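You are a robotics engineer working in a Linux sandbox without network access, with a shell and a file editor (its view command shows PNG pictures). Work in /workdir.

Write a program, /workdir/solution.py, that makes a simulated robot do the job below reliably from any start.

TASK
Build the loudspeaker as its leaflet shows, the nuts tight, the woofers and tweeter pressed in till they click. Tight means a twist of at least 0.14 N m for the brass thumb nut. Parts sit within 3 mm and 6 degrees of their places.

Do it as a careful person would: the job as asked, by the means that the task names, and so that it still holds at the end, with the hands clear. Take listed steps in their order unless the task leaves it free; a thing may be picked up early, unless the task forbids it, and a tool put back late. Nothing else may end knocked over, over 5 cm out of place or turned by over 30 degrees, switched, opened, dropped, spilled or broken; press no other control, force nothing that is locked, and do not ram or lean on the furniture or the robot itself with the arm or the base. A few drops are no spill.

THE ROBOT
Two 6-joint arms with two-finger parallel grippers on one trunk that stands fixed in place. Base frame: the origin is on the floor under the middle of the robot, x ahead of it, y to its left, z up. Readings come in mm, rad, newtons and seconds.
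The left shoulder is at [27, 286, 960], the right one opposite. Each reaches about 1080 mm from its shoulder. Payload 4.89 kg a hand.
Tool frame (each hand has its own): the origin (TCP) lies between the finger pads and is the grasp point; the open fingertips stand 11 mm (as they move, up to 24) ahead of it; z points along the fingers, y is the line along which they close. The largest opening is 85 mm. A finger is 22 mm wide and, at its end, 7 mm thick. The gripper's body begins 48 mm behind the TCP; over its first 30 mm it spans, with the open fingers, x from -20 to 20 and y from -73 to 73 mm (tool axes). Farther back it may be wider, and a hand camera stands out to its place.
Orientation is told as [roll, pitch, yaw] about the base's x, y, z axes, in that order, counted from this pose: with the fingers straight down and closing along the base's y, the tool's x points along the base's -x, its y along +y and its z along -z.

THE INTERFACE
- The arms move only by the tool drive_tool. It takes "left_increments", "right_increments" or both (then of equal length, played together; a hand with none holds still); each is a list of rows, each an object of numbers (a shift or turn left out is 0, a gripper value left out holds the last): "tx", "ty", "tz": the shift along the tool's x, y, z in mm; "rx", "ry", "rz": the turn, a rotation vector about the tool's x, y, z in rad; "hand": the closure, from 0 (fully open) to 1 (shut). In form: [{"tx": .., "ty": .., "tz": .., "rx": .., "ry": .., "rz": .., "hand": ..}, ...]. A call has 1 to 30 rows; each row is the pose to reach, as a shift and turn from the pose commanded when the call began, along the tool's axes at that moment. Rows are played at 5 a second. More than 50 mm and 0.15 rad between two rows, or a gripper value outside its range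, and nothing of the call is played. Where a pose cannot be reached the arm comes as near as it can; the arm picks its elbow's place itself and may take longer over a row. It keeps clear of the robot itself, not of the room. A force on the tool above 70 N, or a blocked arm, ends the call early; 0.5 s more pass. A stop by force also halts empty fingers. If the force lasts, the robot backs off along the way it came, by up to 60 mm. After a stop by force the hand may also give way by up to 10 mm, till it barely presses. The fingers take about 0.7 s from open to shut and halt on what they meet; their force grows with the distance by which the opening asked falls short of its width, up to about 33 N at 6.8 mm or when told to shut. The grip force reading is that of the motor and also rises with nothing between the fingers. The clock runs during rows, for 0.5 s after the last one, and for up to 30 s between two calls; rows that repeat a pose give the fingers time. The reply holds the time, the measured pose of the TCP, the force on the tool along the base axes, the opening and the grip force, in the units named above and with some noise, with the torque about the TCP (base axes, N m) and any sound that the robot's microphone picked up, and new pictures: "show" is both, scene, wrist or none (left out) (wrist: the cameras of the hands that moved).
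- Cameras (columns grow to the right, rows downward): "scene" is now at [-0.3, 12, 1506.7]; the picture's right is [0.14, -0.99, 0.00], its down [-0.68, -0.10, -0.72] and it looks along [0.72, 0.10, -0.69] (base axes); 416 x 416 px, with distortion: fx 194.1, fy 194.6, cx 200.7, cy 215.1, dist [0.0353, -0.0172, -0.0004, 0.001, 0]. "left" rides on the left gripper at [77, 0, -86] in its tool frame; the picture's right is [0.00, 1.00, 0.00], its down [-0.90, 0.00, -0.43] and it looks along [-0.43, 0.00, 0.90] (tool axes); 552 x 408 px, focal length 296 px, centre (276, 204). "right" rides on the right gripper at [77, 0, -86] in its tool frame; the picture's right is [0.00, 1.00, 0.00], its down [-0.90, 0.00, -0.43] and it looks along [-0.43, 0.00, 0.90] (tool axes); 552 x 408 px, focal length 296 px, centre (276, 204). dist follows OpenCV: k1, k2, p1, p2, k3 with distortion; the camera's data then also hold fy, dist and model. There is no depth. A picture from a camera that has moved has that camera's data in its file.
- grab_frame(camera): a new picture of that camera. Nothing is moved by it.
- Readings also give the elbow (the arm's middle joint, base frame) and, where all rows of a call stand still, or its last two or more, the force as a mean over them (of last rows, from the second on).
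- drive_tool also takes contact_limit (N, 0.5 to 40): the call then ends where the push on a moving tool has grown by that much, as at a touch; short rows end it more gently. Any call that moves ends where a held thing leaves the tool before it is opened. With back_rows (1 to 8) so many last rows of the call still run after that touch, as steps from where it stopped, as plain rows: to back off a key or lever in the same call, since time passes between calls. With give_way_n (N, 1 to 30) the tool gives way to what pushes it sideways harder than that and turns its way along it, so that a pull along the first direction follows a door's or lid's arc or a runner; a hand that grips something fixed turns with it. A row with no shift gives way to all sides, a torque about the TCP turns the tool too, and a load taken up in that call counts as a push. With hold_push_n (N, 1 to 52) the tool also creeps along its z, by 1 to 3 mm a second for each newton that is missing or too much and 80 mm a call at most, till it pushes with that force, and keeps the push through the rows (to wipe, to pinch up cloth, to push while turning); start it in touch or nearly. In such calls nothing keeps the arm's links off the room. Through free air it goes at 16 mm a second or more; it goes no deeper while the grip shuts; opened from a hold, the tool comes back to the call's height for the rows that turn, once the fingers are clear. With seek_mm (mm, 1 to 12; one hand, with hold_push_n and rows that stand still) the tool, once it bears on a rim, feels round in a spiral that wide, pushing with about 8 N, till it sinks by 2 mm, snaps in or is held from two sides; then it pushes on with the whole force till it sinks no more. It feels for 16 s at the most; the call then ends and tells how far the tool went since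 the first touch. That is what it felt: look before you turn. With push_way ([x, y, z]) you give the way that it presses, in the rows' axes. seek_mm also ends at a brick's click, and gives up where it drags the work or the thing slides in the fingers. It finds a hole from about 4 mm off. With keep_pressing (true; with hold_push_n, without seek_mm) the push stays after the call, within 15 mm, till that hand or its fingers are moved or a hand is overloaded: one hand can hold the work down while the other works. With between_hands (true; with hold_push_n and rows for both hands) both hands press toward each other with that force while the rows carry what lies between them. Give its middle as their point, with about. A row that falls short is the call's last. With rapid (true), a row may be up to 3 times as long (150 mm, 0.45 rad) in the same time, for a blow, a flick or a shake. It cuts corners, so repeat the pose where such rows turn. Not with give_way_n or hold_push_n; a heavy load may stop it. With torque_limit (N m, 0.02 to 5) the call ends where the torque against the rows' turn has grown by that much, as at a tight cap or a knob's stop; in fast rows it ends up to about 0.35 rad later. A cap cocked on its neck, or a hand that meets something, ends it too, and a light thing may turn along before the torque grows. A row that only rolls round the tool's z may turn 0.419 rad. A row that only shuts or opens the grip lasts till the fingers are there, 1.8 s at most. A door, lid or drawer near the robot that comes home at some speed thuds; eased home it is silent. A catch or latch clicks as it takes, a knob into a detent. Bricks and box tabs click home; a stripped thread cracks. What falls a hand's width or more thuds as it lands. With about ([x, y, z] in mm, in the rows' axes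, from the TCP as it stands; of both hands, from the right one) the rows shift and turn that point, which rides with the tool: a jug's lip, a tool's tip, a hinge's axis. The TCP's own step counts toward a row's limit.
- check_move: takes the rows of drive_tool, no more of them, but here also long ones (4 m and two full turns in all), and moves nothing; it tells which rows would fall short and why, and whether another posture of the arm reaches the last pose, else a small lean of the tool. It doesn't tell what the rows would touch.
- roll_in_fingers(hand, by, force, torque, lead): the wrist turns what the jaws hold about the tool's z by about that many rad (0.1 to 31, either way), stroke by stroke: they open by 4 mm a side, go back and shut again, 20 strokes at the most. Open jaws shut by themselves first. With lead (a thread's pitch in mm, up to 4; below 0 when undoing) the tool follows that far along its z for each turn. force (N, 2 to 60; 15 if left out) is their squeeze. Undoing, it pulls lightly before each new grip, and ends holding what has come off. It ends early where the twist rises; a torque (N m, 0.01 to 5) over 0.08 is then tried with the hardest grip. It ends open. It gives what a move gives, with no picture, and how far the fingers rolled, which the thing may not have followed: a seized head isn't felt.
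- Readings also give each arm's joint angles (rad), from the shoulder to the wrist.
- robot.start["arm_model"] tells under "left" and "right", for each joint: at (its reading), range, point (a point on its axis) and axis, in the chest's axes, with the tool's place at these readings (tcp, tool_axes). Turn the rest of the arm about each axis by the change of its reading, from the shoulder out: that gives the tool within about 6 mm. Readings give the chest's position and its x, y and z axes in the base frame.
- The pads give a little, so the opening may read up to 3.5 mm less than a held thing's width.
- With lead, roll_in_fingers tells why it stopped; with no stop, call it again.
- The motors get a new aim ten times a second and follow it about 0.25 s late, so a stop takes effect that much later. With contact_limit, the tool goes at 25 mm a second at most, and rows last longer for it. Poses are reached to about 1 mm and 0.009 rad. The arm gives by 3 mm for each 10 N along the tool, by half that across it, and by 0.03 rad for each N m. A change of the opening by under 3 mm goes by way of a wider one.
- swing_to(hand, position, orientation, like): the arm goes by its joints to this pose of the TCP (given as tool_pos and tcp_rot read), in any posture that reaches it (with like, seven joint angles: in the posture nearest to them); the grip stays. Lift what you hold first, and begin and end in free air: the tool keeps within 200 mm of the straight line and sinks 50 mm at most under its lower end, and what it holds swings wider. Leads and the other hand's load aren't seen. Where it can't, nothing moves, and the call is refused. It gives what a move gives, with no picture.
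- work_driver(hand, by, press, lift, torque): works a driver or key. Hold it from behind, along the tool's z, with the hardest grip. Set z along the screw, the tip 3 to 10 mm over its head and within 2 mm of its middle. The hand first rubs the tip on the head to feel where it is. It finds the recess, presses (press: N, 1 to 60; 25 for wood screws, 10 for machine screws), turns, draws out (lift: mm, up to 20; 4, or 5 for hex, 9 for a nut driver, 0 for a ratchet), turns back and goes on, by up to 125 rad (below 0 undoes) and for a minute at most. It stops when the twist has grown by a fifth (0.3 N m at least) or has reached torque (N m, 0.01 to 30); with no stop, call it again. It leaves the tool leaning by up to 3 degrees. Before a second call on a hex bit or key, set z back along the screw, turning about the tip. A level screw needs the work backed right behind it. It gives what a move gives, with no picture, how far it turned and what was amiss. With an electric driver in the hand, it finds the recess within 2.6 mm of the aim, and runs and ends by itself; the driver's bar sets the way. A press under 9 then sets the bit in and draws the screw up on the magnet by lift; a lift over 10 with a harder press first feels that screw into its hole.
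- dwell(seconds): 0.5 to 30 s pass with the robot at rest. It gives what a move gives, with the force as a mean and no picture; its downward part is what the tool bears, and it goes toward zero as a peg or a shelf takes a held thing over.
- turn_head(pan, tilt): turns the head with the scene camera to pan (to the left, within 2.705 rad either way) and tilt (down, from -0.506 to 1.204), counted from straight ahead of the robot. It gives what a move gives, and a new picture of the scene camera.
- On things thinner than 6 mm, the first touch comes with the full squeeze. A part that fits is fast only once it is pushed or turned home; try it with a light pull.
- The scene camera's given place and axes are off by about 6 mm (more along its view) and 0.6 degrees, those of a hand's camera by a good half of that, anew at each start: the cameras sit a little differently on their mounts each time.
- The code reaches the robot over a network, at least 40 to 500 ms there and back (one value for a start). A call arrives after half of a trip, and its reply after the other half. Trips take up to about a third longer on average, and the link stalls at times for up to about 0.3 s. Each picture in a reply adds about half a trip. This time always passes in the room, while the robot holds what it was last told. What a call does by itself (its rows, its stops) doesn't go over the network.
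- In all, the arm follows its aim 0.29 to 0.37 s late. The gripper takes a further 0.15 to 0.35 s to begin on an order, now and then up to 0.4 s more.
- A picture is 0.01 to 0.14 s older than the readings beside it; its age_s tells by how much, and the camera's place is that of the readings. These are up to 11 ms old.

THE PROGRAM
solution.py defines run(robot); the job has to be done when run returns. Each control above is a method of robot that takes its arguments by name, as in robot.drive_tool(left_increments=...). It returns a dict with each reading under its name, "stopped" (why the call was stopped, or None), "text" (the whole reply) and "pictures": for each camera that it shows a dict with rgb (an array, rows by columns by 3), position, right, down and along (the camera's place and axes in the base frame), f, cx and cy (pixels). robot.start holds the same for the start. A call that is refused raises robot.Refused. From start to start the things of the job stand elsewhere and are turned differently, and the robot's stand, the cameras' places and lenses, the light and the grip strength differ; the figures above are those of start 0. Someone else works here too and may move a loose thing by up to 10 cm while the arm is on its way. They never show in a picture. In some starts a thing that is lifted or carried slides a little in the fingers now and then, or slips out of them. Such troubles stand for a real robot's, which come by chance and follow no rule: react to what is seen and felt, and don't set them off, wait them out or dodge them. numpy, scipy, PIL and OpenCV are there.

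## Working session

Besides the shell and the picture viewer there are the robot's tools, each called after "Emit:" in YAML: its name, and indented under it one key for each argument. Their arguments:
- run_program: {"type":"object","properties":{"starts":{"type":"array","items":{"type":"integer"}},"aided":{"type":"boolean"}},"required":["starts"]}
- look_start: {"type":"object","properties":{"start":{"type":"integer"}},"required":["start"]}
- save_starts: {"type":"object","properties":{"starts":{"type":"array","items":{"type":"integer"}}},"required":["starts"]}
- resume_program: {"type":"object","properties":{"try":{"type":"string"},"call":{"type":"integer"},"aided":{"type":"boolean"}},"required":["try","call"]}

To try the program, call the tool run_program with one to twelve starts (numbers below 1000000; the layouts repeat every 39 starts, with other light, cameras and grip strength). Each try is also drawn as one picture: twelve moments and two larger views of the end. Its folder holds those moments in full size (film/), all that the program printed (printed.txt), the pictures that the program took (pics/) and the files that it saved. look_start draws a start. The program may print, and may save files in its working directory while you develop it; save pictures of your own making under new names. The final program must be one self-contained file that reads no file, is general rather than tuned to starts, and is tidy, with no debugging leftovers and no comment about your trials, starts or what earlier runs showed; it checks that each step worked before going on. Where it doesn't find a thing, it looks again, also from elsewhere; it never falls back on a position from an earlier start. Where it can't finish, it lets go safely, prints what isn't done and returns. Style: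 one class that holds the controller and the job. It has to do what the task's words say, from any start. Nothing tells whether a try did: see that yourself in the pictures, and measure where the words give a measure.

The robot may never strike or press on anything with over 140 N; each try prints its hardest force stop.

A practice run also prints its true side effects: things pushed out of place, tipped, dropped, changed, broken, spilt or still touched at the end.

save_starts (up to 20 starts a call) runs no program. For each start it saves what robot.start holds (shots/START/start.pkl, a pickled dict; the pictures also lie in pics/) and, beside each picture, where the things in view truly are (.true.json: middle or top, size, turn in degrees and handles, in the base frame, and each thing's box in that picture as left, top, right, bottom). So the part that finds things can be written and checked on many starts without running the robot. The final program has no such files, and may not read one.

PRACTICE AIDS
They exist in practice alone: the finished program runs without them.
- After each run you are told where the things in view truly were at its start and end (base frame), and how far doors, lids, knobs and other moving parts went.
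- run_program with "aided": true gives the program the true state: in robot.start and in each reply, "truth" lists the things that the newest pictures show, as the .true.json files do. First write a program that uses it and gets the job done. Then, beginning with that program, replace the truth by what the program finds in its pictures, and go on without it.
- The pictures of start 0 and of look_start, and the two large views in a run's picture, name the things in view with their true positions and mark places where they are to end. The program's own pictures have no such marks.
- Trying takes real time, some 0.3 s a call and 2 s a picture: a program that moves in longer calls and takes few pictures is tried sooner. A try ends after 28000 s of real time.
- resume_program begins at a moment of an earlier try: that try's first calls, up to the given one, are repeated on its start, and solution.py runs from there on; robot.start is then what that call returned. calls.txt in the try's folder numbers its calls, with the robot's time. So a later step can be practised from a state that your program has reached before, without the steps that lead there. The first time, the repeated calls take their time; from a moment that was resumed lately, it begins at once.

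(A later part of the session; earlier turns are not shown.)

```bash
cd /workdir && cat src/c_parts.py src/d_vision.py
```

```text
# ---------------------------------------------------------------- the parts

def kind_of(name, solids, **facts):
    """A kind of thing. Its frame lies in the middle of its underside.

    count: how many there are
    colour, patches: its colour, and the patches of it (length, width, height) by which it is found from above
    rests: the heights over the table at which it may stand
    lying, leaning: the tilts at which it can lie by itself, apart from upright, and those tried against a support
    least: the share of its edges that a picture has to show
    reversible: whether it is the same either way up
    hole: the diameter of the hole in its middle, if it is a plate
    stand: what it rests on at first, and what stays behind
    grips: the ways to hold it, the usual one first
    seats: its places in the cabinet's frame
    entry: from how far above its seat it passes close by something
    catch: the lowest height over its seat at which it catches if it is a little off, if that is not its entry
    proud: how far above its seat it rests until it is turned or pressed home
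    lean: how far it is tipped on its inner edge when let go, so that the hand clears the wall
    top: the opening at which the fingertips press on it
    clicks: whether it is held by a catch
    """
    kind = SimpleNamespace(name=name, solids=solids, count=1, spacing=2.0, round=False, rests=(0, 8), lying=(),
                           leaning=(), least=LEAST_MATCH, reversible=False, hole=None, stand=None,
                           catch=facts.get("entry"), proud=0.0, lean=0.0, clicks=False)
    vars(kind).update(facts)
    kind.points = np.vstack([edge[0] for solid in solids for edge in solid_edges(solid, 1e4 * UP, 5.0)])
    kind.middle, kind.half = (kind.points.min(0) + kind.points.max(0)) / 2, np.ptp(kind.points, axis=0) / 2
    kind.radius = np.linalg.norm(kind.points - kind.middle, axis=1).max()
    return kind


def grips_at(centre, width, depth, yaws, fitting=True, pitches=PITCHES, stance=np.eye(3), detour=False):
    """Grips round a centre, with the fingertips so deep past it, pitched about the line on which they close.

    A grip's hold is the tool's pose in the part's frame. A fitting grip suits the part's seat.
    stance is how the part is turned when it is set down; centre and yaws are given for that.
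    A detour only brings the part to where there is room for a better grip.
    """
    grips = []
    for pitch, yaw in itertools.product(pitches, yaws):
        rot = spin(yaw) @ turn([0.0, pitch, 0.0]) @ FINGERS_DOWN
        hold = stance.T @ (centre + (depth - tip_length(width)) * rot[:, 2]), stance.T @ rot
        grips.append(SimpleNamespace(hold=hold, width=width, depth=depth, pitch=pitch, stance=stance, detour=detour,
                                     fitting=fitting and not pitch))
    return grips


def end_grips(length):
    """Grips on the two ends of a round part that lies on its side."""
    return [grip for yaw in ALL_ROUND for grip in grips_at(
        (0, -length / 2, 0), length, 0, ALONG_Y, False, PITCHES[:9], turn([math.pi / 2, 0, 0]) @ spin(yaw))]


def brace_grips():
    """Grips on the edges of a brace that lies flat: to stand it on end, or to lift it as it is."""
    grips = []
    for face, end in itertools.product(SIDES, SIDES):
        on_end, flat = turn([end * math.pi / 2, 0, 0]), turn([0, face * math.pi / 2, 0])
        for yaw in ALONG_Y:
            grips += grips_at((5.9 * face, -30 * end, -7.8), 60, 0, [yaw], False, [0.785 * face * math.cos(yaw)], on_end)
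        for along in (12, 32):
            grips += grips_at((30 * face, along * end, 0), 60, 3.5, ALONG_X, False, PITCHES[:7], flat, detour=True)
    return grips


def baffle_grips():
    """Grips on the baffle between two of its holes, or between a hole and its edge."""
    grips = [grip for depth in (7.4, 3.0) for side in SIDES
             for grip in grips_at((31.8 * side, 0, 4.4), 39.5, depth, ALONG_X, depth > 5)]
    for side, (x, y, width) in itertools.product(SIDES, ((0, 33.6, 43), (72, 37.2, 35.5), (-72, 37.2, 35.5))):
        grips += grips_at((x, y * side, 4.4), width, 7.4, ALONG_Y, False, PITCHES[:5], detour=x != 0)
    return grips


ALONG_X, ALONG_Y = (math.pi / 2, -math.pi / 2), (0.0, math.pi)
ALL_ROUND = np.arange(24) * math.pi / 12
FLOOR = 12.0
STUDS = [(112.5, 42.5), (-112.5, -42.5), (112.5, -42.5), (-112.5, 42.5)]
BOX = [block((-125, 125), (-55, 55), (0, 74), [block((-113.2, 113.2), (-43.2, 43.2), (FLOOR, 200))])]
BAFFLE_HOLES = [drum(44.7, (-200, 200), (72 * side, 0)) for side in SIDES] + [drum(32.7, (-200, 200))]

TABLE_TOP = kind_of(
    "table", [block((0, 0), (-611, 611), (0, 0))] + [block((0, 500), (611 * side,) * 2, (0, 0)) for side in SIDES],
    spacing=8.0)
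CABINET = kind_of(
    "cabinet", BOX + [drum(3.6, (74, 96), at) for at in STUDS] + [drum(9.4, (12, 16), (0, 28 * side)) for side in SIDES],
    spacing=4.0, colour="brown", patches=[(250, 110, 60)], rests=(0,),
    grips=[grip for side in SIDES for x, y in ((0, 49), (65, 49), (-65, 49), (119, 0))
           for grip in grips_at((x * side, y * side, 66), 12, 12, ALONG_Y if y else ALONG_X, pitches=[0])])
CLOSED_CABINET = kind_of(
    "cabinet", BOX + [block((-125, 125), (-55, 55), (74, 82.8), BAFFLE_HOLES)] + [drum(3.6, (83, 96), at) for at in STUDS],
    spacing=4.0, colour="pale", patches=[(250, 110, 83)], rests=(0,))
BOARD = kind_of(
    "board", [block((-155, 155), (-135, 135), (0, 8))],
    count=2, spacing=5.0, colour="wood", patches=[(310, 270, 8)], rests=(0,))
CROSSOVER = kind_of(
    "crossover board",
    [block((-22, 22), (-36.1, 36.1), (0, 1.2), [drum(4.6, (-9, 9), (0, 28 * side)) for side in SIDES]),
     drum(29.5, (1.2, 23.7))] + [drum(8.5, (1.2, 15), (15 * side, 22 * side)) for side in SIDES],
    colour="green", patches=[(44, 72, 6), (30, 60, 22)], lying=(1.9, 3.14), leaning=(0.5,), least=0.55,
    grips=grips_at((0, 0, 17), 29.5, 6, ALONG_X) + grips_at((0, 0, 17), 29.5, 6, ALL_ROUND, False)
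    + grips_at((0, 0, 1), 44, 10, ALONG_X, False) + grips_at((0, 0, 1), 72, 10, ALONG_Y, False),
    seats=[(0, 0, 16)], entry=58, catch=6, top=6)
PAD = kind_of(
    "damping pad", [block((-25.7, 25.7), (-28.7, 28.7), (1.5, 17.4)), block((-22, 22), (-25, 25), (0, 20), drawn=False)],
    count=2, colour="pale", patches=[(52, 58, 22), (20, 56, 40)], lying=(1.57,), leaning=(0.45,), reversible=True,
    grips=grips_at((0, 0, 14), 52, 4, ALONG_X) + grips_at((0, 0, 14), 58, 4, ALONG_Y, False),
    seats=[(74.7 * side, 0, FLOOR) for side in SIDES], entry=62, lean=0.3, top=6)
BRACE = kind_of(
    "brace", [block((-2.9, 2.9), (-42.1, 42.1), (0.3, 59.6), [drum(34.3, (-50, 50), (0, 30), axes=(1, 2, 0))])],
    count=2, spacing=1.5, colour="brown", patches=[(14, 84, 50), (60, 84, 10), (14, 60, 70)], rests=(8, 0),
    lying=(1.57,), leaning=(1.2, 0.8, 0.4), least=0.6, reversible=True, hole=34.3,
    stand=kind_of("holder", [block((3.5 * side, 12 * side), (-26, 26), (0, 10)) for side in SIDES]),
    grips=grips_at((0, 0, 51), 6, 17, ALONG_X) + brace_grips(),
    seats=[(36 * side, 0, FLOOR) for side in SIDES], entry=62, catch=58, top=0)
BAFFLE = kind_of(
    "baffle", [block((-125, 125), (-55, 55), (0, 8.8), BAFFLE_HOLES + [drum(5.7, (-50, 50), at) for at in STUDS])],
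    spacing=4.0, colour="pale", patches=[(250, 110, 27)], rests=(20, 0, 8), leaning=(0.2,), least=0.6, hole=32.7,
    stand=kind_of("rails", [block((30 * side, 42 * side), (-66, 66), (-12, 0)) for side in SIDES]),
    grips=baffle_grips(),
    seats=[(0, 0, 74)], entry=22, top=58)
NUT = kind_of(
    "thumb nut", [drum(20.8, (3.8, 12.7), hollows=[drum(5, (-9, 20))]), drum(14, (0, 3.8))],
    count=4, spacing=1.2, round=True, colour="brass", patches=[(21, 21, 14)], lying=(0.85, 1.57, 3.14),
    grips=grips_at((0, 0, 8.3), 22, 3.3, ALL_ROUND) + end_grips(13),
    seats=[(*at, 83) for at in STUDS], entry=13, proud=6.0, top=10)
TWEETER = kind_of(
    "tweeter",
    [drum(41.6, (18, 25.4), hollows=[drum(33, (0, 50), drawn=False)]), drum(28, (0, 17)), ring(32.6, 26.6), ring(17, 22.4)],
    round=True, colour="black", patches=[(40, 40, 24)], lying=(1.15, 3.14), least=0.5,
    grips=grips_at((0, 0, 22), 42, 3.2, ALL_ROUND) + grips_at((0, 0, 6), 28, 3.2, ALL_ROUND, False, PITCHES[17:])
    + end_grips(26),
    seats=[(0, 0, 66.8)], entry=17, proud=1.0, top=30, clicks=True)
WOOFER = kind_of(
    "woofer",
    [drum(55.8, (28, 35.4), hollows=[drum(47, (0, 50), drawn=False)]), drum(40, (0, 27)),
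     ring(46.8, 36.4), ring(37.3, 33.9), ring(13.4, 28.9)],
    count=2, round=True, colour="driver", patches=[(54, 54, 32)], lying=(1.26, 3.14), least=0.5,
    grips=grips_at((0, 0, 32), 56, 3.2, ALL_ROUND) + grips_at((0, 0, 13), 40, 4, ALL_ROUND, False, PITCHES[17:])
    + end_grips(36),
    seats=[(72 * side, 0, 57) for side in SIDES], entry=27, proud=1.0, top=44, clicks=True)
LEAFLET_ORDER = (CROSSOVER, PAD, BRACE, BAFFLE, NUT, TWEETER, WOOFER)
SEARCH_ORDER = (BAFFLE, CROSSOVER, BRACE, WOOFER, TWEETER, PAD, NUT)

OPEN_FINGERS = kind_of("fingers", [face for side in SIDES for face in (
    block((11, 11), (44.1 * side, 49.2 * side), (-26.7, 7.9)),
    block((-10.6, 11), (42.5 * side, 42.5 * side), (-26.7, 10.7)))], spacing=1.0)


@functools.lru_cache(None)
def gripper_kind(width, whole):
    return kind_of("gripper", finger_solids(width) + (hand_solids() if whole else []))


def thing_at(kind, pose):
    return SimpleNamespace(kind=kind, pose=pose, seen=0, match=0.0, score=0.0)


def centred(kind, middle, rot):
    return thing_at(kind, (middle - rot @ kind.middle, rot))


def gripper_at(pose, width, whole=True):
    return thing_at(gripper_kind(round(width), whole), pose)


def middle_of(thing):
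    return to_world(thing.pose, thing.kind.middle)


def points_of(thing):
    return to_world(thing.pose, thing.kind.points)


def lowest(thing):
    return points_of(thing)[:, 2].min()


def without(things, thing):
    return [other for other in things if other is not thing]


def of_kind(things, kind):
    return [thing for thing in things if thing.kind is kind]


def outside(things, places):
    """How far places lie outside the outline that spans some things, seen from above."""
    sides = ConvexHull(np.vstack([points_of(thing)[:, :2] for thing in things])).equations
    return functools.reduce(np.maximum, (places[..., :2] @ side[:2] + side[2] for side in sides))


def lies_behind(thing, place, eye):
    """Whether a place beside a thing is hidden by it, or nearly so."""
    near = place + 12.0 * np.array([[1, 0, 0], [-1, 0, 0], [0, 1, 0], [0, -1, 0]])
    return outside([thing], place) > 0 and hidden(thing.kind.solids, to_local(thing.pose, near), to_local(thing.pose, eye)).any()


def ways_up(thing):
    """The poses that a thing may be taken to have."""
    flip = turn([0.0, math.pi, 0.0])
    return [thing.pose, compose(thing.pose, (thing.kind.middle - flip @ thing.kind.middle, flip))][:1 + thing.kind.reversible]


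def resting(kind, place, level, rot):
    """The pose of a part that lies on a level, with its middle over a place."""
    offset = rot @ kind.middle
    sunk = (kind.points @ rot[2]).min() - kind.points[:, 2].min()
    return np.array([place[0] - offset[0], place[1] - offset[1], level - sunk]), rot


# ---------------------------------------------------------------- fitting things to pictures

def camera_of(picture):
    """The camera's pose, with what is known of the way it sits on its mount."""
    mount = picture.hand.mount
    return compose(picture.tool, (CAMERA_AT + CAMERA_AXES @ mount[:3], CAMERA_AXES @ turn(mount[3:])))


def project(picture, points):
    local = to_local(camera_of(picture), points)
    return local[..., :2] / np.maximum(local[..., 2:], 1.0) * picture.focal + picture.centre


def in_frame(picture, pixels, margin):
    return np.all((pixels > margin) & (pixels < np.array(picture.smooth.shape[1::-1]) - 1 - margin), axis=-1)


def sample(image, pixels):
    pixels = pixels.astype(np.float32)
    return cv2.remap(image, pixels[..., 0], pixels[..., 1], cv2.INTER_LINEAR, borderMode=cv2.BORDER_REPLICATE)


def picture_of(shot, hand, tool, width):
    """A hand camera's picture. Its mask, clear, leaves out the fingers."""
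    picture = SimpleNamespace(hand=hand, tool=tool, focal=shot["f"], centre=np.array([shot["cx"], shot["cy"]]) - 0.5,
                              smooth=cv2.GaussianBlur(shot["rgb"].astype(np.float32), (0, 0), 0.6))
    picture.clear = np.ones(picture.smooth.shape[:2], np.float32)
    for solid in finger_solids(width):
        corners = solid.middle + (solid.half + 1.5) * np.array(list(itertools.product(SIDES, repeat=3)))
        blank_out(picture.clear, picture, to_world(tool, corners))
    return picture


def blank_out(mask, picture, points):
    """Clears the pixels of a mask that the hull of some points covers."""
    points = points[to_local(camera_of(picture), points)[:, 2] > 15]
    if len(points):
        outline = cv2.convexHull(project(picture, points).round().astype(np.int32))
        cv2.fillConvexPoly(mask, outline, 0.0)
        cv2.polylines(mask, [outline], True, 0.0, 4)


def changed(picture, **changes):
    return SimpleNamespace(**{**vars(picture), **changes})


def seen_edges(thing, picture, others=()):
    """Points and tangents, in its own frame, of the edges of a thing that a picture should show."""
    eye = camera_of(picture)[0]
    own_eye = to_local(thing.pose, eye)
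    edges = [edge for solid in thing.kind.solids if solid.drawn for edge in solid_edges(solid, own_eye, thing.kind.spacing)]
    points, tangents = (np.concatenate(part) for part in zip(*edges))
    world = to_world(thing.pose, points)
    pixels = project(picture, world)
    seen = in_frame(picture, pixels, 5) & (sample(picture.clear, pixels[None])[0] > 0.99)
    if seen.any():
        seen &= ~hidden(thing.kind.solids, points, own_eye)
        for other in others:
            seen &= ~hidden(other.kind.solids, to_local(other.pose, world), to_local(other.pose, eye))
    return points[seen], tangents[seen]


def match_edges(pose, picture, edges, reach):
    """Looks across each edge point, within reach pixels, for a step in colour.

    Gives how far off the step lies, how clear it is, and how the point's pixel moves across
    the edge with a shift and turn of the thing, and of the camera.
    """
    camera = camera_of(picture)
    world = to_world(pose, edges[0])
    local, tangents = to_local(camera, world), edges[1] @ pose[1].T @ camera[1]
    flat = local[:, :2] / local[:, 2:]
    along = tangents[:, :2] - flat * tangents[:, 2:]
    along /= np.linalg.norm(along, axis=1, keepdims=True) + 1e-9
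    across = along[:, ::-1] * [1, -1]
    steps = np.arange(-reach - 1.0, reach + 1.01, 0.5)
    line = (flat * picture.focal + picture.centre)[:, None] + steps[:, None] * across[:, None]
    colours = sum(sample(picture.smooth, line + side * along[:, None]) for side in (-1.2, 0.0, 1.2)) / 3
    slope = np.linalg.norm(colours[:, 2:] - colours[:, :-2], axis=-1)
    before, peak, after = slope[:, :-2], slope[:, 1:-1], slope[:, 2:]
    contrast = peak / (colours[:, 2:-2].mean(-1) + 40.0)
    clarity = np.where((peak >= before) & (peak > after), contrast ** 2 / (contrast ** 2 + 0.06 ** 2), 0.0)
    pick = np.arange(len(peak)), (clarity * np.sqrt(np.sqrt(contrast)) * np.exp(-(steps[2:-2] / reach) ** 2)).argmax(1)
    offset = steps[2:-2][pick[1]] + 0.25 * (after - before)[pick] / np.maximum((2 * peak - before - after)[pick], 1e-6)
    gradient = picture.focal / local[:, 2:] * np.column_stack([across, -(across * flat).sum(1)])
    push = gradient @ camera[1].T
    return SimpleNamespace(offset=np.clip(offset, -reach, reach), clarity=clarity[pick], profile=clarity,
                           by_thing=np.hstack([push, np.cross(world - pose[0], push)]),
                           by_camera=-np.hstack([gradient, np.cross(local, gradient)]))


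def weights_of(match, reach):
    return match.clarity / (1 + (match.offset / (0.25 * reach)) ** 2) ** 2


def moved(pose, step):
    return pose[0] + step[:3], turn(step[3:]) @ pose[1]


def pose_gap(a, b):
    return np.concatenate([a[0] - b[0], turn_vector(a[1] @ b[1].T)])


def views_of(thing, pictures, others):
    views = [(picture, seen_edges(thing, picture, others)) for picture in pictures]
    return [(picture, edges) for picture, edges in views if len(edges[0]) > 3]


def sweep(pose, views, spread, reach=30):
    """Tries many poses around one, and gives that whose edges meet most steps in colour."""
    matches = [match_edges(pose, picture, edges, reach) for picture, edges in views]
    profile = np.vstack([match.profile for match in matches]).astype(np.float32)
    rates = np.vstack([match.by_thing for match in matches])
    some = slice(None, None, 1 + len(rates) // 500)
    profile, rates = profile[some], rates[some]
    trials = np.random.default_rng(0).standard_normal((2000, 6)) @ spread.T
    best = np.zeros((1, 6))
    for scale, blur in ((1.0, 5.0), (0.35, 3.0), (0.12, 2.0)):
        soft = np.minimum(cv2.GaussianBlur(profile, (31, 1), blur) * blur * 2.5, 1.0)
        steps = np.resize(best, trials.shape) + scale * trials
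        places = np.clip(2 * (steps @ rates.T + reach) + 0.5, 0, soft.shape[1] - 1).astype(int)
        best = steps[np.argsort(-soft[np.arange(len(soft)), places].sum(1))[:20]]
    return moved(pose, best[0])


def fit(thing, pictures, slack, others=(), axes=np.eye(3), reaches=(3, 3, 2, 2), wide=True):
    """The thing, moved so that its edges lie on those of the pictures.

    slack tells how far it may well shift and turn along the given axes. The result carries seen,
    the number of edge points in view, match, the share of them that was found, and score, which grows with both.
    """
    spread = np.kron(np.eye(2), axes) * slack
    stiffness = np.linalg.inv(spread @ spread.T)
    result = thing_at(thing.kind, thing.pose)
    views = views_of(result, pictures, others)
    if views and wide:
        result.pose = sweep(result.pose, views, spread)
        views = views_of(result, pictures, others)
    for reach in reaches:
        normal, pull = stiffness.copy(), -stiffness @ pose_gap(result.pose, thing.pose)
        for picture, edges in views:
            match = match_edges(result.pose, picture, edges, reach)
            weighted = match.by_thing.T * weights_of(match, reach)
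            normal += weighted @ match.by_thing
            pull += weighted @ match.offset
        result.pose = moved(result.pose, np.linalg.solve(normal, pull))
    if views:
        matches = [match_edges(result.pose, picture, edges, 1.5) for picture, edges in views]
        found = np.concatenate([match.clarity * np.exp(-(match.offset / 1.1) ** 2) for match in matches])
        result.seen = len(found)
        result.match = found.sum() / (len(found) + 12)
        result.score = (found - 0.3).sum() * thing.kind.spacing
    return result


def calibrate(sightings, hands, reaches):
    """Adjusts the cameras' mounts and the things' poses together, by the things' edges.

    Each sighting is a thing, how far it may shift and turn, and its views.
    """
    things = [thing for thing, _, _ in sightings]
    slack = np.concatenate([MOUNT_SLACK, MOUNT_SLACK] + [slack for _, slack, _ in sightings])
    total = np.concatenate([hand.mount for hand in hands] + [np.zeros(6 * len(things))])
    for reach in reaches:
        normal, pull = np.diag(slack ** -2.0), -total / slack ** 2
        for index, (thing, _, views) in enumerate(sightings):
            for picture, edges in views:
                match = match_edges(thing.pose, picture, edges, reach)
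                columns = np.concatenate([6 * (picture.hand is hands[1]) + np.arange(6), 12 + 6 * index + np.arange(6)])
                rates = np.hstack([match.by_camera, match.by_thing])
                weighted = rates.T * weights_of(match, reach)
                normal[np.ix_(columns, columns)] += weighted @ rates
                pull[columns] += weighted @ match.offset
        step = np.linalg.solve(normal, pull)
        total += step
        for hand, change in zip(hands, step.reshape(-1, 6)):
            hand.mount += change
        for thing, change in zip(things, step.reshape(-1, 6)[2:]):
            thing.pose = moved(thing.pose, change)
```

```bash
cd /workdir && cat src/e_finding.py src/f_planning.py
```

```text
# ---------------------------------------------------------------- finding things by colour

def tones_of(smooth):
    """Redness, yellowness and brightness, as logarithms."""
    red, green, blue = np.moveaxis(np.log(smooth + 6.0), -1, 0)
    return np.stack([red - green, green - blue, green], -1)


def table_grey(pictures):
    """The tones of the commonest grey in a camera's pictures."""
    tones = np.vstack([tones_of(picture.smooth[:240:4, ::4]).reshape(-1, 3) for picture in pictures])
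    tones, grey = tones[tones[:, 2] > 4.1], np.array([0.04, 0.07, 0.0])
    for radius in (0.2, 0.12, 0.07, 0.05, 0.04):
        distances = np.linalg.norm(tones[:, :2] - grey[:2], axis=1)
        grey = np.median(tones[distances <= max(radius, distances.min())], axis=0)
    return grey


def likeness(picture, colour):
    """How much each pixel looks like a colour, from 0 to 1."""
    def ramp(values, low, high):
        return np.clip((values - low) / (high - low), 0.0, 1.0)

    red, yellow, light = np.moveaxis(tones_of(picture.smooth) - picture.hand.grey, -1, 0)
    tint = np.hypot(red, yellow)
    brass = ramp(yellow - red, 0.22, 0.6) * ramp(red, -0.17, -0.09)
    black = ramp(light, -0.4, -0.75) * ramp(tint, 0.3, 0.15)
    rules = dict(
        brass=lambda: brass, black=lambda: black, driver=lambda: np.maximum(brass, black),
        green=lambda: ramp(red, -0.08, -0.18),
        brown=lambda: ramp(red - 0.6 * yellow, 0.03, 0.09),
        pale=lambda: ramp(tint, 0.22, 0.15) * ramp(light, -0.4, -0.15) * ramp(red + yellow + 0.1 * light, 0.03, 0.07),
        wood=lambda: ramp(yellow, 0.15, 0.25) * ramp(red - 0.6 * yellow, 0.05, 0.02) * ramp(light, -0.9, -0.6))
    return rules[colour]().astype(np.float32)


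def plan_grid(centre, half):
    steps = np.arange(-half, half + 1, CELL)
    return np.stack(np.meshgrid(centre[0] + steps, centre[1] + steps), -1)


def region_round(centre, half, bound=None, margin=0.0):
    """A square grid, and which of its cells are searched: those within a margin of the outline of bound."""
    grid = plan_grid(centre, half)
    searched = np.linalg.norm(grid, axis=-1) < FARTHEST
    return grid, searched & (outside([bound], grid) < margin) if bound else searched


def plan_view(pictures, colour, grid, height, known):
    """For each cell of a level grid: its likeness to a colour, and whether it is seen past the known things."""
    points = np.dstack([grid, np.full(grid.shape[:2], height)])
    total, count = np.zeros((2, *grid.shape[:2]), np.float32)
    for picture in pictures:
        clear, eye = picture.clear.copy(), camera_of(picture)[0]
        for thing in known:
            blank_out(clear, picture, points_of(thing))
        pixels = np.clip(project(picture, points), -9, 9999)
        shown = sample(clear, pixels) * in_frame(picture, pixels, 1)
        shown *= np.linalg.norm(grid - eye[:2], axis=-1) < 1.5 * (eye[2] - height)
        total += shown * sample(likeness(picture, colour), pixels)
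        count += shown
    return total / np.maximum(count, 1.0), np.minimum(count, 1.0)


def candidates(kind, patch, pictures, region, known, base):
    """Yields places and yaws at which the colour of a kind stands out as a patch, the clearest first."""
    grid, searched = region
    half = np.array(patch[:2]) / 2
    alike, seen = plan_view(pictures, kind.colour, grid, base + patch[2], known)
    local = plan_grid((0, 0), CELL * math.ceil((norm(half) + 16) / CELL))
    best, best_yaw = np.full(alike.shape, -1.0), np.zeros(alike.shape)
    for yaw in [0.0] if kind.round else np.arange(0, math.pi, min(0.2, 9 / norm(half))):
        off = np.abs(local @ spin(yaw)[:2, :2])
        beyond = np.linalg.norm(off, axis=-1) - half[0] if kind.round else (off - half).max(-1)
        inner, band = (mask.astype(np.float32) / mask.sum() for mask in (beyond < 0, (beyond > 4) & (beyond < 16)))
        score = cv2.filter2D(alike + 0.3 * (1 - seen), -1, inner) - cv2.filter2D(alike + 0.6 * (1 - seen), -1, band)
        best_yaw[score > best] = yaw
        best = np.maximum(best, score)
    best[~searched | (cv2.filter2D(alike, -1, inner) < 0.1)] = -1.0
    while best.max() > 0.08:
        cell = np.unravel_index(best.argmax(), best.shape)
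        yield grid[cell], best_yaw[cell]
        best[np.linalg.norm(grid - grid[cell], axis=-1) < 0.9 * half.max() + 6] = -1.0


def level_slack(shift, swing):
    """How far a thing that stands level may shift and turn."""
    return np.array([shift, shift, 0.01, 1e-4, 1e-4, swing])


def swing_of(kind, shift):
    """The turn about its own z that goes with a shift."""
    return 1e-4 if kind.round else shift / kind.radius


def refit(thing, pictures, others, shift=1.5):
    """Fits a thing anew near its pose. One that stands level stays so."""
    swing = swing_of(thing.kind, shift)
    slack = level_slack(shift, swing) if is_level(thing) else np.array([shift, shift, shift, 0.06, 0.06, swing])
    return fit(thing, pictures, slack, others, thing.pose[1])


def is_level(thing):
    return tilt_of(thing.pose[1]) < 0.01


def plausible(thing, others):
    """Whether a thing could lie so: clear of all others, and leaning on one of them unless it lies by itself."""
    gaps = [gap(thing, other) for other in others]
    tilts = [tilt_of(pose[1]) for pose in ways_up(thing)]
    steady = any(abs(tilt - rest) < 0.2 for tilt in tilts for rest in (0.0, *thing.kind.lying))
    propped = any(space < 4 and points_of(other)[:, 2].max() > lowest(thing) + 3 for space, other in zip(gaps, others))
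    return min(gaps, default=0.0) > -2.5 and (steady or propped)


def pictures_of(point, pictures, margin):
    """The pictures that have a point in their frame, the nearest first."""
    return sorted((picture for picture in pictures if in_frame(picture, project(picture, point), margin)),
                  key=lambda picture: norm(picture.tool[0] - point))


def settle(kind, place, yaw, pictures, others, base):
    """The thing of a kind that best explains the pictures near a place, however it lies there."""
    pictures = pictures_of(np.array([*place, base + kind.middle[2]]), pictures, -kind.radius)
    others = [other for other in others if norm(other.pose[0][:2] - place) < other.kind.radius + kind.radius + 70]
    shift = 3.0 + kind.radius / 25
    swing = swing_of(kind, shift)
    yaws = (yaw, yaw + math.pi / 2) if kind is PAD else (yaw,)

    def tried(level, rot, slack, count=None):
        return fit(thing_at(kind, resting(kind, place, base + level, rot)), pictures[:count], slack, others, rot)

    def best_of(things):
        sound = [thing for thing in things if thing.match and base - 4 < lowest(thing) < base + max(kind.rests) + 6]
        sound.sort(key=lambda thing: -thing.score)
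        return next((thing for thing in sound if kind.rests == (0,) or plausible(thing, others)), thing_at(kind, None))

    upright = best_of([tried(level, spin(yaw), level_slack(shift, swing)) for level in kind.rests for yaw in yaws])
    if kind.rests == (0,):
        return upright
    lean = min(0.13, 8 / kind.radius)
    tilted = [tried(np.median(kind.rests), spin(yaw), np.array([shift, shift, 4, lean, lean, swing])) for yaw in yaws]
    tilts = [tilt for tilt in kind.lying + kind.leaning if upright.match < 0.7 or tilt > 3]
    if kind.round:
        rots = [spin(heading) @ turn([0, tilt, 0]) for tilt in tilts for heading in ALL_ROUND[::3 if tilt < 3 else 24]]
    else:
        rots = [spin(yaw + k * math.pi / 2) @ turn(side * tilt * axis) for tilt in tilts for k in (0, 1)
                for axis in np.eye(3)[:2 if tilt < 3 else 1] for side in SIDES[:2 if tilt < 3 else 1]]
    lying = best_of([tried(4, rot, np.array([shift, shift, shift, 0.2, 0.2, swing]), 2) for rot in rots])
    tilted += [refit(lying, pictures, others)] if lying.match else []
    tilted = best_of(tilted)
    if tilted.match:
        tilted = best_of([tilted, refit(tilted, pictures, others)])
    return tilted if tilted.match and tilted.score > 1.08 * upright.score else upright


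def find(kind, pictures, region, known, wanted, fixtures=(), base=TABLE):
    """Up to so many things of a kind that the pictures show in a region, apart from the known ones."""
    found = []
    for place, yaw in (candidate for patch in kind.patches for candidate in itertools.islice(
            candidates(kind, patch, pictures, region, known, base), wanted and wanted + 3)):
        if all(norm(place - middle_of(thing)[:2]) > kind.radius for thing in found if thing.match > 0.55):
            thing = settle(kind, place, yaw, pictures, [*known, *fixtures], base)
            if thing.match > kind.least:
                found.append(thing)
        if sum(thing.match > 0.68 for thing in found) >= wanted:
            break
    return distinct(found)[:wanted]


def round_holes(picture, colour, diameter):
    """Yields the centres and axes that the round holes seen in surfaces of a colour may have."""
    edges = cv2.Canny(np.uint8(np.clip(75 * np.log(picture.smooth / 10 + 1), 0, 255)), 14, 30, L2gradient=True)
    alike, camera = likeness(picture, colour), camera_of(picture)
    outlines, nesting = cv2.findContours(cv2.dilate(edges, np.ones((3, 3))), cv2.RETR_CCOMP, cv2.CHAIN_APPROX_NONE)
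    for outline, links in zip(outlines, nesting[0]):
        hull = cv2.convexHull(outline)[:, 0].astype(float)
        outward = hull - hull.mean(0)
        if links[3] >= 0 or len(hull) < 12 or sample(alike, (hull + 0.15 * outward)[None]).mean() < 0.5:
            continue
        hull -= 1.2 * outward / np.linalg.norm(outward, axis=1, keepdims=True)
        x, y = ((hull - picture.centre) / picture.focal).T
        a, b, c, d, e, f = np.linalg.svd(np.column_stack([x * x, y * y, x ** 0, 2 * x * y, 2 * x, 2 * y]))[2][-1]
        cone = np.array([[a, d, e], [d, b, f], [e, f, c]])
        (low, mid, high), axes = np.linalg.eigh(-cone * np.sign(np.linalg.det(cone)))
        axes = camera[1] @ axes * np.sign(axes[2, 0])
        for side in SIDES if mid > 0 else ():
            along, across = math.sqrt((mid - low) / (high - low)), side * math.sqrt((high - mid) / (high - low))
            yield (camera[0] + diameter / 2 / math.sqrt(-low * high) * axes @ (high * along, 0, low * across),
                   axes @ (along, 0, across))


def guesses_at_holes(kind, pictures, known):
    """Poses that put the middle hole of a plate on the round holes that the pictures show."""
    facing_up = np.roll(np.eye(3), 2 - kind.half.argmin(), axis=0)
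    holes = [(centre, axis * np.sign(axis[2])) for picture in pictures
             for centre, axis in round_holes(picture, kind.colour, kind.hole) if TABLE - 25 < centre[2] < TABLE + 130
             and all(norm(centre - middle_of(thing)) > 18 for thing in of_kind(known, kind))]
    return [centred(kind, centre, turn(unit(np.cross(UP, axis)) * math.acos(axis[2])) @ spin(yaw) @ facing_up)
            for centre, axis in holes[:16] for yaw in ALL_ROUND[:12]]


def guesses_over(part):
    """Poses of a part that has fallen into its seat, or is caught askew above it."""
    return [part] + [centred(part.kind, middle_of(part) + rise * UP, part.pose[1] @ turn([roll, lean, 0]))
                     for rise in (20, 40) for roll in (-0.5, 0, 0.5) for lean in (-0.3, 0, 0.3)]


def find_near(guesses, pictures, known):
    """The things that the pictures show near some guesses, however they lean."""
    trials = [fit(guess, pictures_of(middle_of(guess), pictures, -30)[:2], [6, 6, 6, 0.12, 0.12, 0.12], known)
              for guess in guesses]
    best = sorted(trials, key=lambda thing: -thing.score)[:5]
    found = [refit(refit(thing, pictures, known, 3.0), pictures, known) for thing in best]
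    return [thing for thing in found if thing.match > 0.62 and thing.seen > 100 and lowest(thing) > TABLE - 4
            and min(gap(thing, other) for other in known) > -2.5]


def distinct(things):
    """The things, best seen first, but for those that lie where a better one does."""
    things = sorted(things, key=lambda thing: -thing.match)
    return [thing for index, thing in enumerate(things)
            if all(norm(middle_of(thing) - middle_of(other)) > thing.kind.radius for other in things[:index])]


def on_table(picture, table):
    """The picture without what it shows past the table's edges."""
    beyond = np.ones_like(picture.clear)
    blank_out(beyond, picture, points_of(table))
    return changed(picture, clear=picture.clear * (1 - cv2.dilate(beyond, np.ones((11, 11)))))


def find_table(boards, pictures, others):
    """The table top, whose front edge runs along before the two boards; None if it is not seen there."""
    right, left = sorted((board.pose[0] for board in boards), key=lambda centre: math.atan2(centre[1], centre[0]))
    rot = spin(math.atan2(right[0] - left[0], left[1] - right[1]))
    guesses = [thing_at(TABLE_TOP, ((left + right) / 2 + rot @ (-205, aside, 0), rot)) for aside in (-35, 0, 35)]
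    table = max((fit(guess, pictures, [12, 14, 0.01, 1e-4, 1e-4, 0.03], others, rot, (8, 5, 3, 2)) for guess in guesses),
                key=lambda table: table.score)
    return table if table.match > LEAST_MATCH else None


# ---------------------------------------------------------------- planning

def gap(a, b):
    """The least distance between two things, counted up to 15 mm."""
    least = 15.0
    for one, other in ((a, b), (b, a)):
        points = to_local(one.pose, points_of(other))
        points = points[np.all(np.abs(points - one.kind.middle) < one.kind.half + least, axis=1)]
        if len(points):
            least = min(least, *(solid_distance(solid, points).min() for solid in one.kind.solids))
    return least


def room_for(poses, width, things):
    """How near the gripper comes to any of the things on its way through some poses."""
    return min((gap(gripper_at(pose, width), thing) for pose in poses for thing in things), default=15.0)


def above_ground(thing, boards):
    return min([lowest(thing) - TABLE] + [gap(thing, board) for board in boards])


def backed_off(pose, distance):
    return shifted(pose, -distance * pose[1][:, 2])


def way_out(pose):
    """The poses through which the hand leaves a grip: back along its axis, then up."""
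    return [pose, backed_off(pose, HOVER / 2)] + [shifted(backed_off(pose, HOVER), rise * UP) for rise in (0, 25, 50)]


def cheapest(options, extra_cost):
    """The (cost, option) pair whose cost and extra cost add up to least. An infinite extra cost rules one out."""
    best_cost, best = math.inf, None
    for cost, option in sorted(options, key=lambda pair: pair[0]):
        if cost >= best_cost:
            break
        cost += extra_cost(option)
        if cost < best_cost:
            best_cost, best = cost, option
    return best


def crowding(room, least):
    """The cost of having little room."""
    return math.inf if room < least else max(0.0, 8.0 - room) / 4


def strain(hand, pose):
    """The cost of a tool pose for an arm. A small roll keeps the camera on the robot's side."""
    arm = arm_state(hand, pose)
    return 0.1 * arm.roll ** 2 + max(0.0, 25.0 - arm.spare) / 50 if reachable(hand, pose) else math.inf


def seated(kind, cabinet, seat):
    return thing_at(kind, compose(cabinet.pose, flat_pose(*seat)))


def seat_tools(hand, kind, hold, cabinet, seat):
    """The tool poses, each with its cost, in which a hand can bring a part to a seat."""
    edge = np.array([-np.sign(seat[0]) * kind.half[0], 0.0, 0.0])
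    tipped = turn([0.0, -np.sign(seat[0]) * kind.lean, 0.0])
    pose = compose(seated(kind, cabinet, seat).pose, (edge - tipped @ edge, tipped))
    tools = [compose(pose, compose(flat_pose(0, 0, 0, yaw), hold)) for yaw in (ALL_ROUND if kind.round else ALONG_Y)]
    return [(strain(hand, tool), tool) for tool in tools
            if reachable(hand, tool) and reachable(hand, shifted(tool, (kind.entry + 10) * UP))]


def top_opening(part):
    return part.kind.top if tilt_of(part.pose[1]) < 0.2 else 0.0


def top_tool(part, rot):
    """The tool's pose with the fingertips on a part."""
    return np.append(middle_of(part)[:2], points_of(part)[:, 2].max() + tip_length(top_opening(part))), rot


def anyhow(_hand, _hold):
    return True


def plan_grasp(hands, thing, obstacles, boards, serves, failed=()):
    """The best way to take a part, or None.

    serves tells whether a hand with a hold could seat it at once. failed are tool poses that did not get it.
    """
    options = []
    for hand, pose, grip in itertools.product(hands, ways_up(thing), thing.kind.grips):
        tool = compose(pose, grip.hold)
        tilt = tilt_of(tool[1] @ FINGERS_DOWN)
        if tilt > STEEPEST or not reachable(hand, tool) or not reachable(hand, backed_off(tool, HOVER)):
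            continue
        fits = grip.fitting and tilt < 0.35 and serves(hand, grip.hold)
        askew = tilt_of(grip.stance) + max(0.0, abs(grip.pitch) - STEEPEST)  # from upright, once it is set down
        regrips = 4 + 2 * math.hypot(tilt, grip.pitch) + 6 * askew + 8 * grip.detour
        cost = strain(hand, tool) + 2 * abs(tool[1][2, 1])
        for rise, aside, play in itertools.product((0, 1.5, 3, 4.5), (0, -5, 5) if thing.kind is NUT else (0,), (14, 8)):
            direct = fits and not aside
            options.append((cost + regrips * (not direct) + rise / 3 + abs(aside) + (14 - play) / 12, SimpleNamespace(
                hand=hand, pose=pose, tool=shifted(tool, rise * UP + aside * tool[1][:, 0]), grip=grip,
                opening=grip.width + play, direct=direct)))

    def extra_cost(grasp):
        if min(above_ground(gripper_at(grasp.tool, width), boards) for width in (grasp.grip.width, grasp.opening)) < 0.8:
            return math.inf
        if room_for([grasp.tool], grasp.opening, [thing]) < 1.0 or room_for([grasp.tool], grasp.grip.width, obstacles) < 0.5:
            return math.inf
        repeats = sum(norm(grasp.tool[0] - at) < 8 and abs(grasp.tool[1][:, 1] @ rot[:, 1]) > 0.8 for at, rot in failed)
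        return crowding(room_for(way_out(grasp.tool), grasp.opening, obstacles), 1.0) + 3 * repeats

    return cheapest(options, extra_cost)


def standing_rot(load):
    """How a held part is turned when it is as near to its stance as the wrist easily brings it."""
    tilt = yaw_and_tilt(load.stance @ load.hold[1] @ FINGERS_DOWN)[1]
    return turn((EASY_LEAN / norm(tilt) - 1) * tilt) @ load.stance if norm(tilt) > STEEPEST else load.stance


def depth_on(table, places):
    """How far places lie behind the table's front edge."""
    return (places[..., :2] - table.pose[0][:2]) @ table.pose[1][:2, 0]


def free_spots(kind, table, boards, obstacles):
    """Level places (x, y, z) with room for a part, and how much room each has."""
    places = plan_grid(middle_of(table), 600)[::4, ::4].reshape(-1, 2)
    radius = norm(kind.half[:1 if kind.round else 2])
    off_boards = np.array([outside([board], places) for board in boards])
    room = np.min([outside([thing], places) for thing in obstacles], axis=0) - radius
    free = ((outside([table], places) < -radius - 20) & (depth_on(table, places) < WORK_DEPTH - radius)
            & np.all(np.abs(off_boards) > radius + 6, axis=0) & (room > 18))
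    levels = np.where(off_boards.min(0) < 0, TABLE + 2 * BOARD.half[2], TABLE)
    return np.column_stack([places, levels])[free], room[free]


def slid(pose, shift, swing, share=1.0):
    return pose[0] + share * np.append(shift, 0.0), spin(share * swing) @ pose[1]


def footprint_gaps(places, rot, points):
    """For each place of the cabinet, how far each point lies from its footprint."""
    off = np.abs((points[None, :, :2] - places[:, None]) @ rot[:2, :2]) - CABINET.half[:2]
    return np.linalg.norm(np.maximum(off, 0.0), axis=-1)


def seats_in_reach(hands, cabinet):
    return all(any(seat_tools(hand, kind, kind.grips[0].hold, cabinet, seat) for hand in hands)
               for kind in LEAFLET_ORDER for seat in kind.seats)


def reach_cost(hands, places, rot, parts):
    """For each place of the cabinet, about how many parts would have to change hands on their way to it."""
    cost = np.zeros(len(places))
    for kind in LEAFLET_ORDER:
        for seat in kind.seats:
            sites = np.column_stack([places, np.zeros(len(places))]) + rot @ seat
            reached = np.array([within_reach(hand, sites) for hand in hands])
            cost += 50 * ~reached.any(0)
            for part in of_kind(parts, kind):
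                centre = middle_of(part)
                taken = [hand is nearer_hand(hands, centre) or bool(within_reach(hand, centre, -25)) for hand in hands]
                cost += (20 if kind.stand else 1) / kind.count * ~reached[taken].any(0)
    return cost


def plan_slide(hands, cabinet, table, boards, parts):
    """Where the cabinet had best stand, how a hand slides it there, and which parts are in the way."""
    start, rot = cabinet.pose[0][:2], cabinet.pose[1]
    shifts = plan_grid((0, 0), 240)[::5, ::5].reshape(-1, 2)
    edges = np.vstack([points_of(board)[::3] for board in boards])
    edges = edges[np.linalg.norm(edges[:, :2] - start, axis=1) < 400]
    margin = min(8.0, footprint_gaps(start[None], rot, edges).min() - 0.5)
    middles = np.array([middle_of(part) for part in parts])
    berths = np.array([part.kind.radius + (12 if part.kind.round else 22) for part in parts])
    fixed = np.array([part.kind.stand is not None for part in parts])
    deepest = max(WORK_DEPTH, depth_on(table, points_of(cabinet)).max())
    options = [(reach_cost(hands, start[None], rot, parts)[0], None)]
    for swing in np.arange(-10, 11) * 0.15:
        corners = CABINET.half[:2] * list(itertools.product(SIDES, SIDES)) @ (spin(swing) @ rot)[:2, :2].T
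        depths = depth_on(table, start + shifts[:, None] + corners)
        ways = shifts[(depths.min(1) > 2) & (depths.max(1) < deepest)]
        blocking = np.zeros((len(ways), len(parts)), bool)
        for share in np.linspace(1.0, 0.125, 8):
            places, turned = start + share * ways, spin(share * swing) @ rot
            blocking |= (footprint_gaps(places, turned, middles) < berths) & ~fixed
            clear = footprint_gaps(places, turned, edges).min(1, initial=99) > max(margin * share, 0.1)
            ways, blocking = ways[clear], blocking[clear]
        costs = (reach_cost(hands, start + ways, spin(swing) @ rot, parts) + blocking.sum(1)
                 + 1.2 + np.linalg.norm(ways, axis=1) / 300 + abs(swing) / 2)
        options += [(cost, SimpleNamespace(shift=way, swing=swing, blocking=list(itertools.compress(parts, mask))))
                    for cost, way, mask in zip(costs, ways, blocking)]

    def extra_cost(slide):
        if slide is None:
            return 0.0
        count = math.ceil(max(norm(slide.shift) / 10, abs(slide.swing) / 0.05, 1))
        slide.poses = [slid(cabinet.pose, slide.shift, slide.swing, k / count) for k in range(count + 1)]
        holds = [(max(strain(hand, compose(pose, grip.hold)) for pose in slide.poses) + norm(grip.hold[0][:2]) / 100,
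                  (hand, grip.hold)) for hand in hands for grip in CABINET.grips]
        cost, (slide.hand, slide.hold) = min(holds, key=lambda pair: pair[0])
        return 0.0 if cost < math.inf else cost

    return cheapest(options, extra_cost)
```

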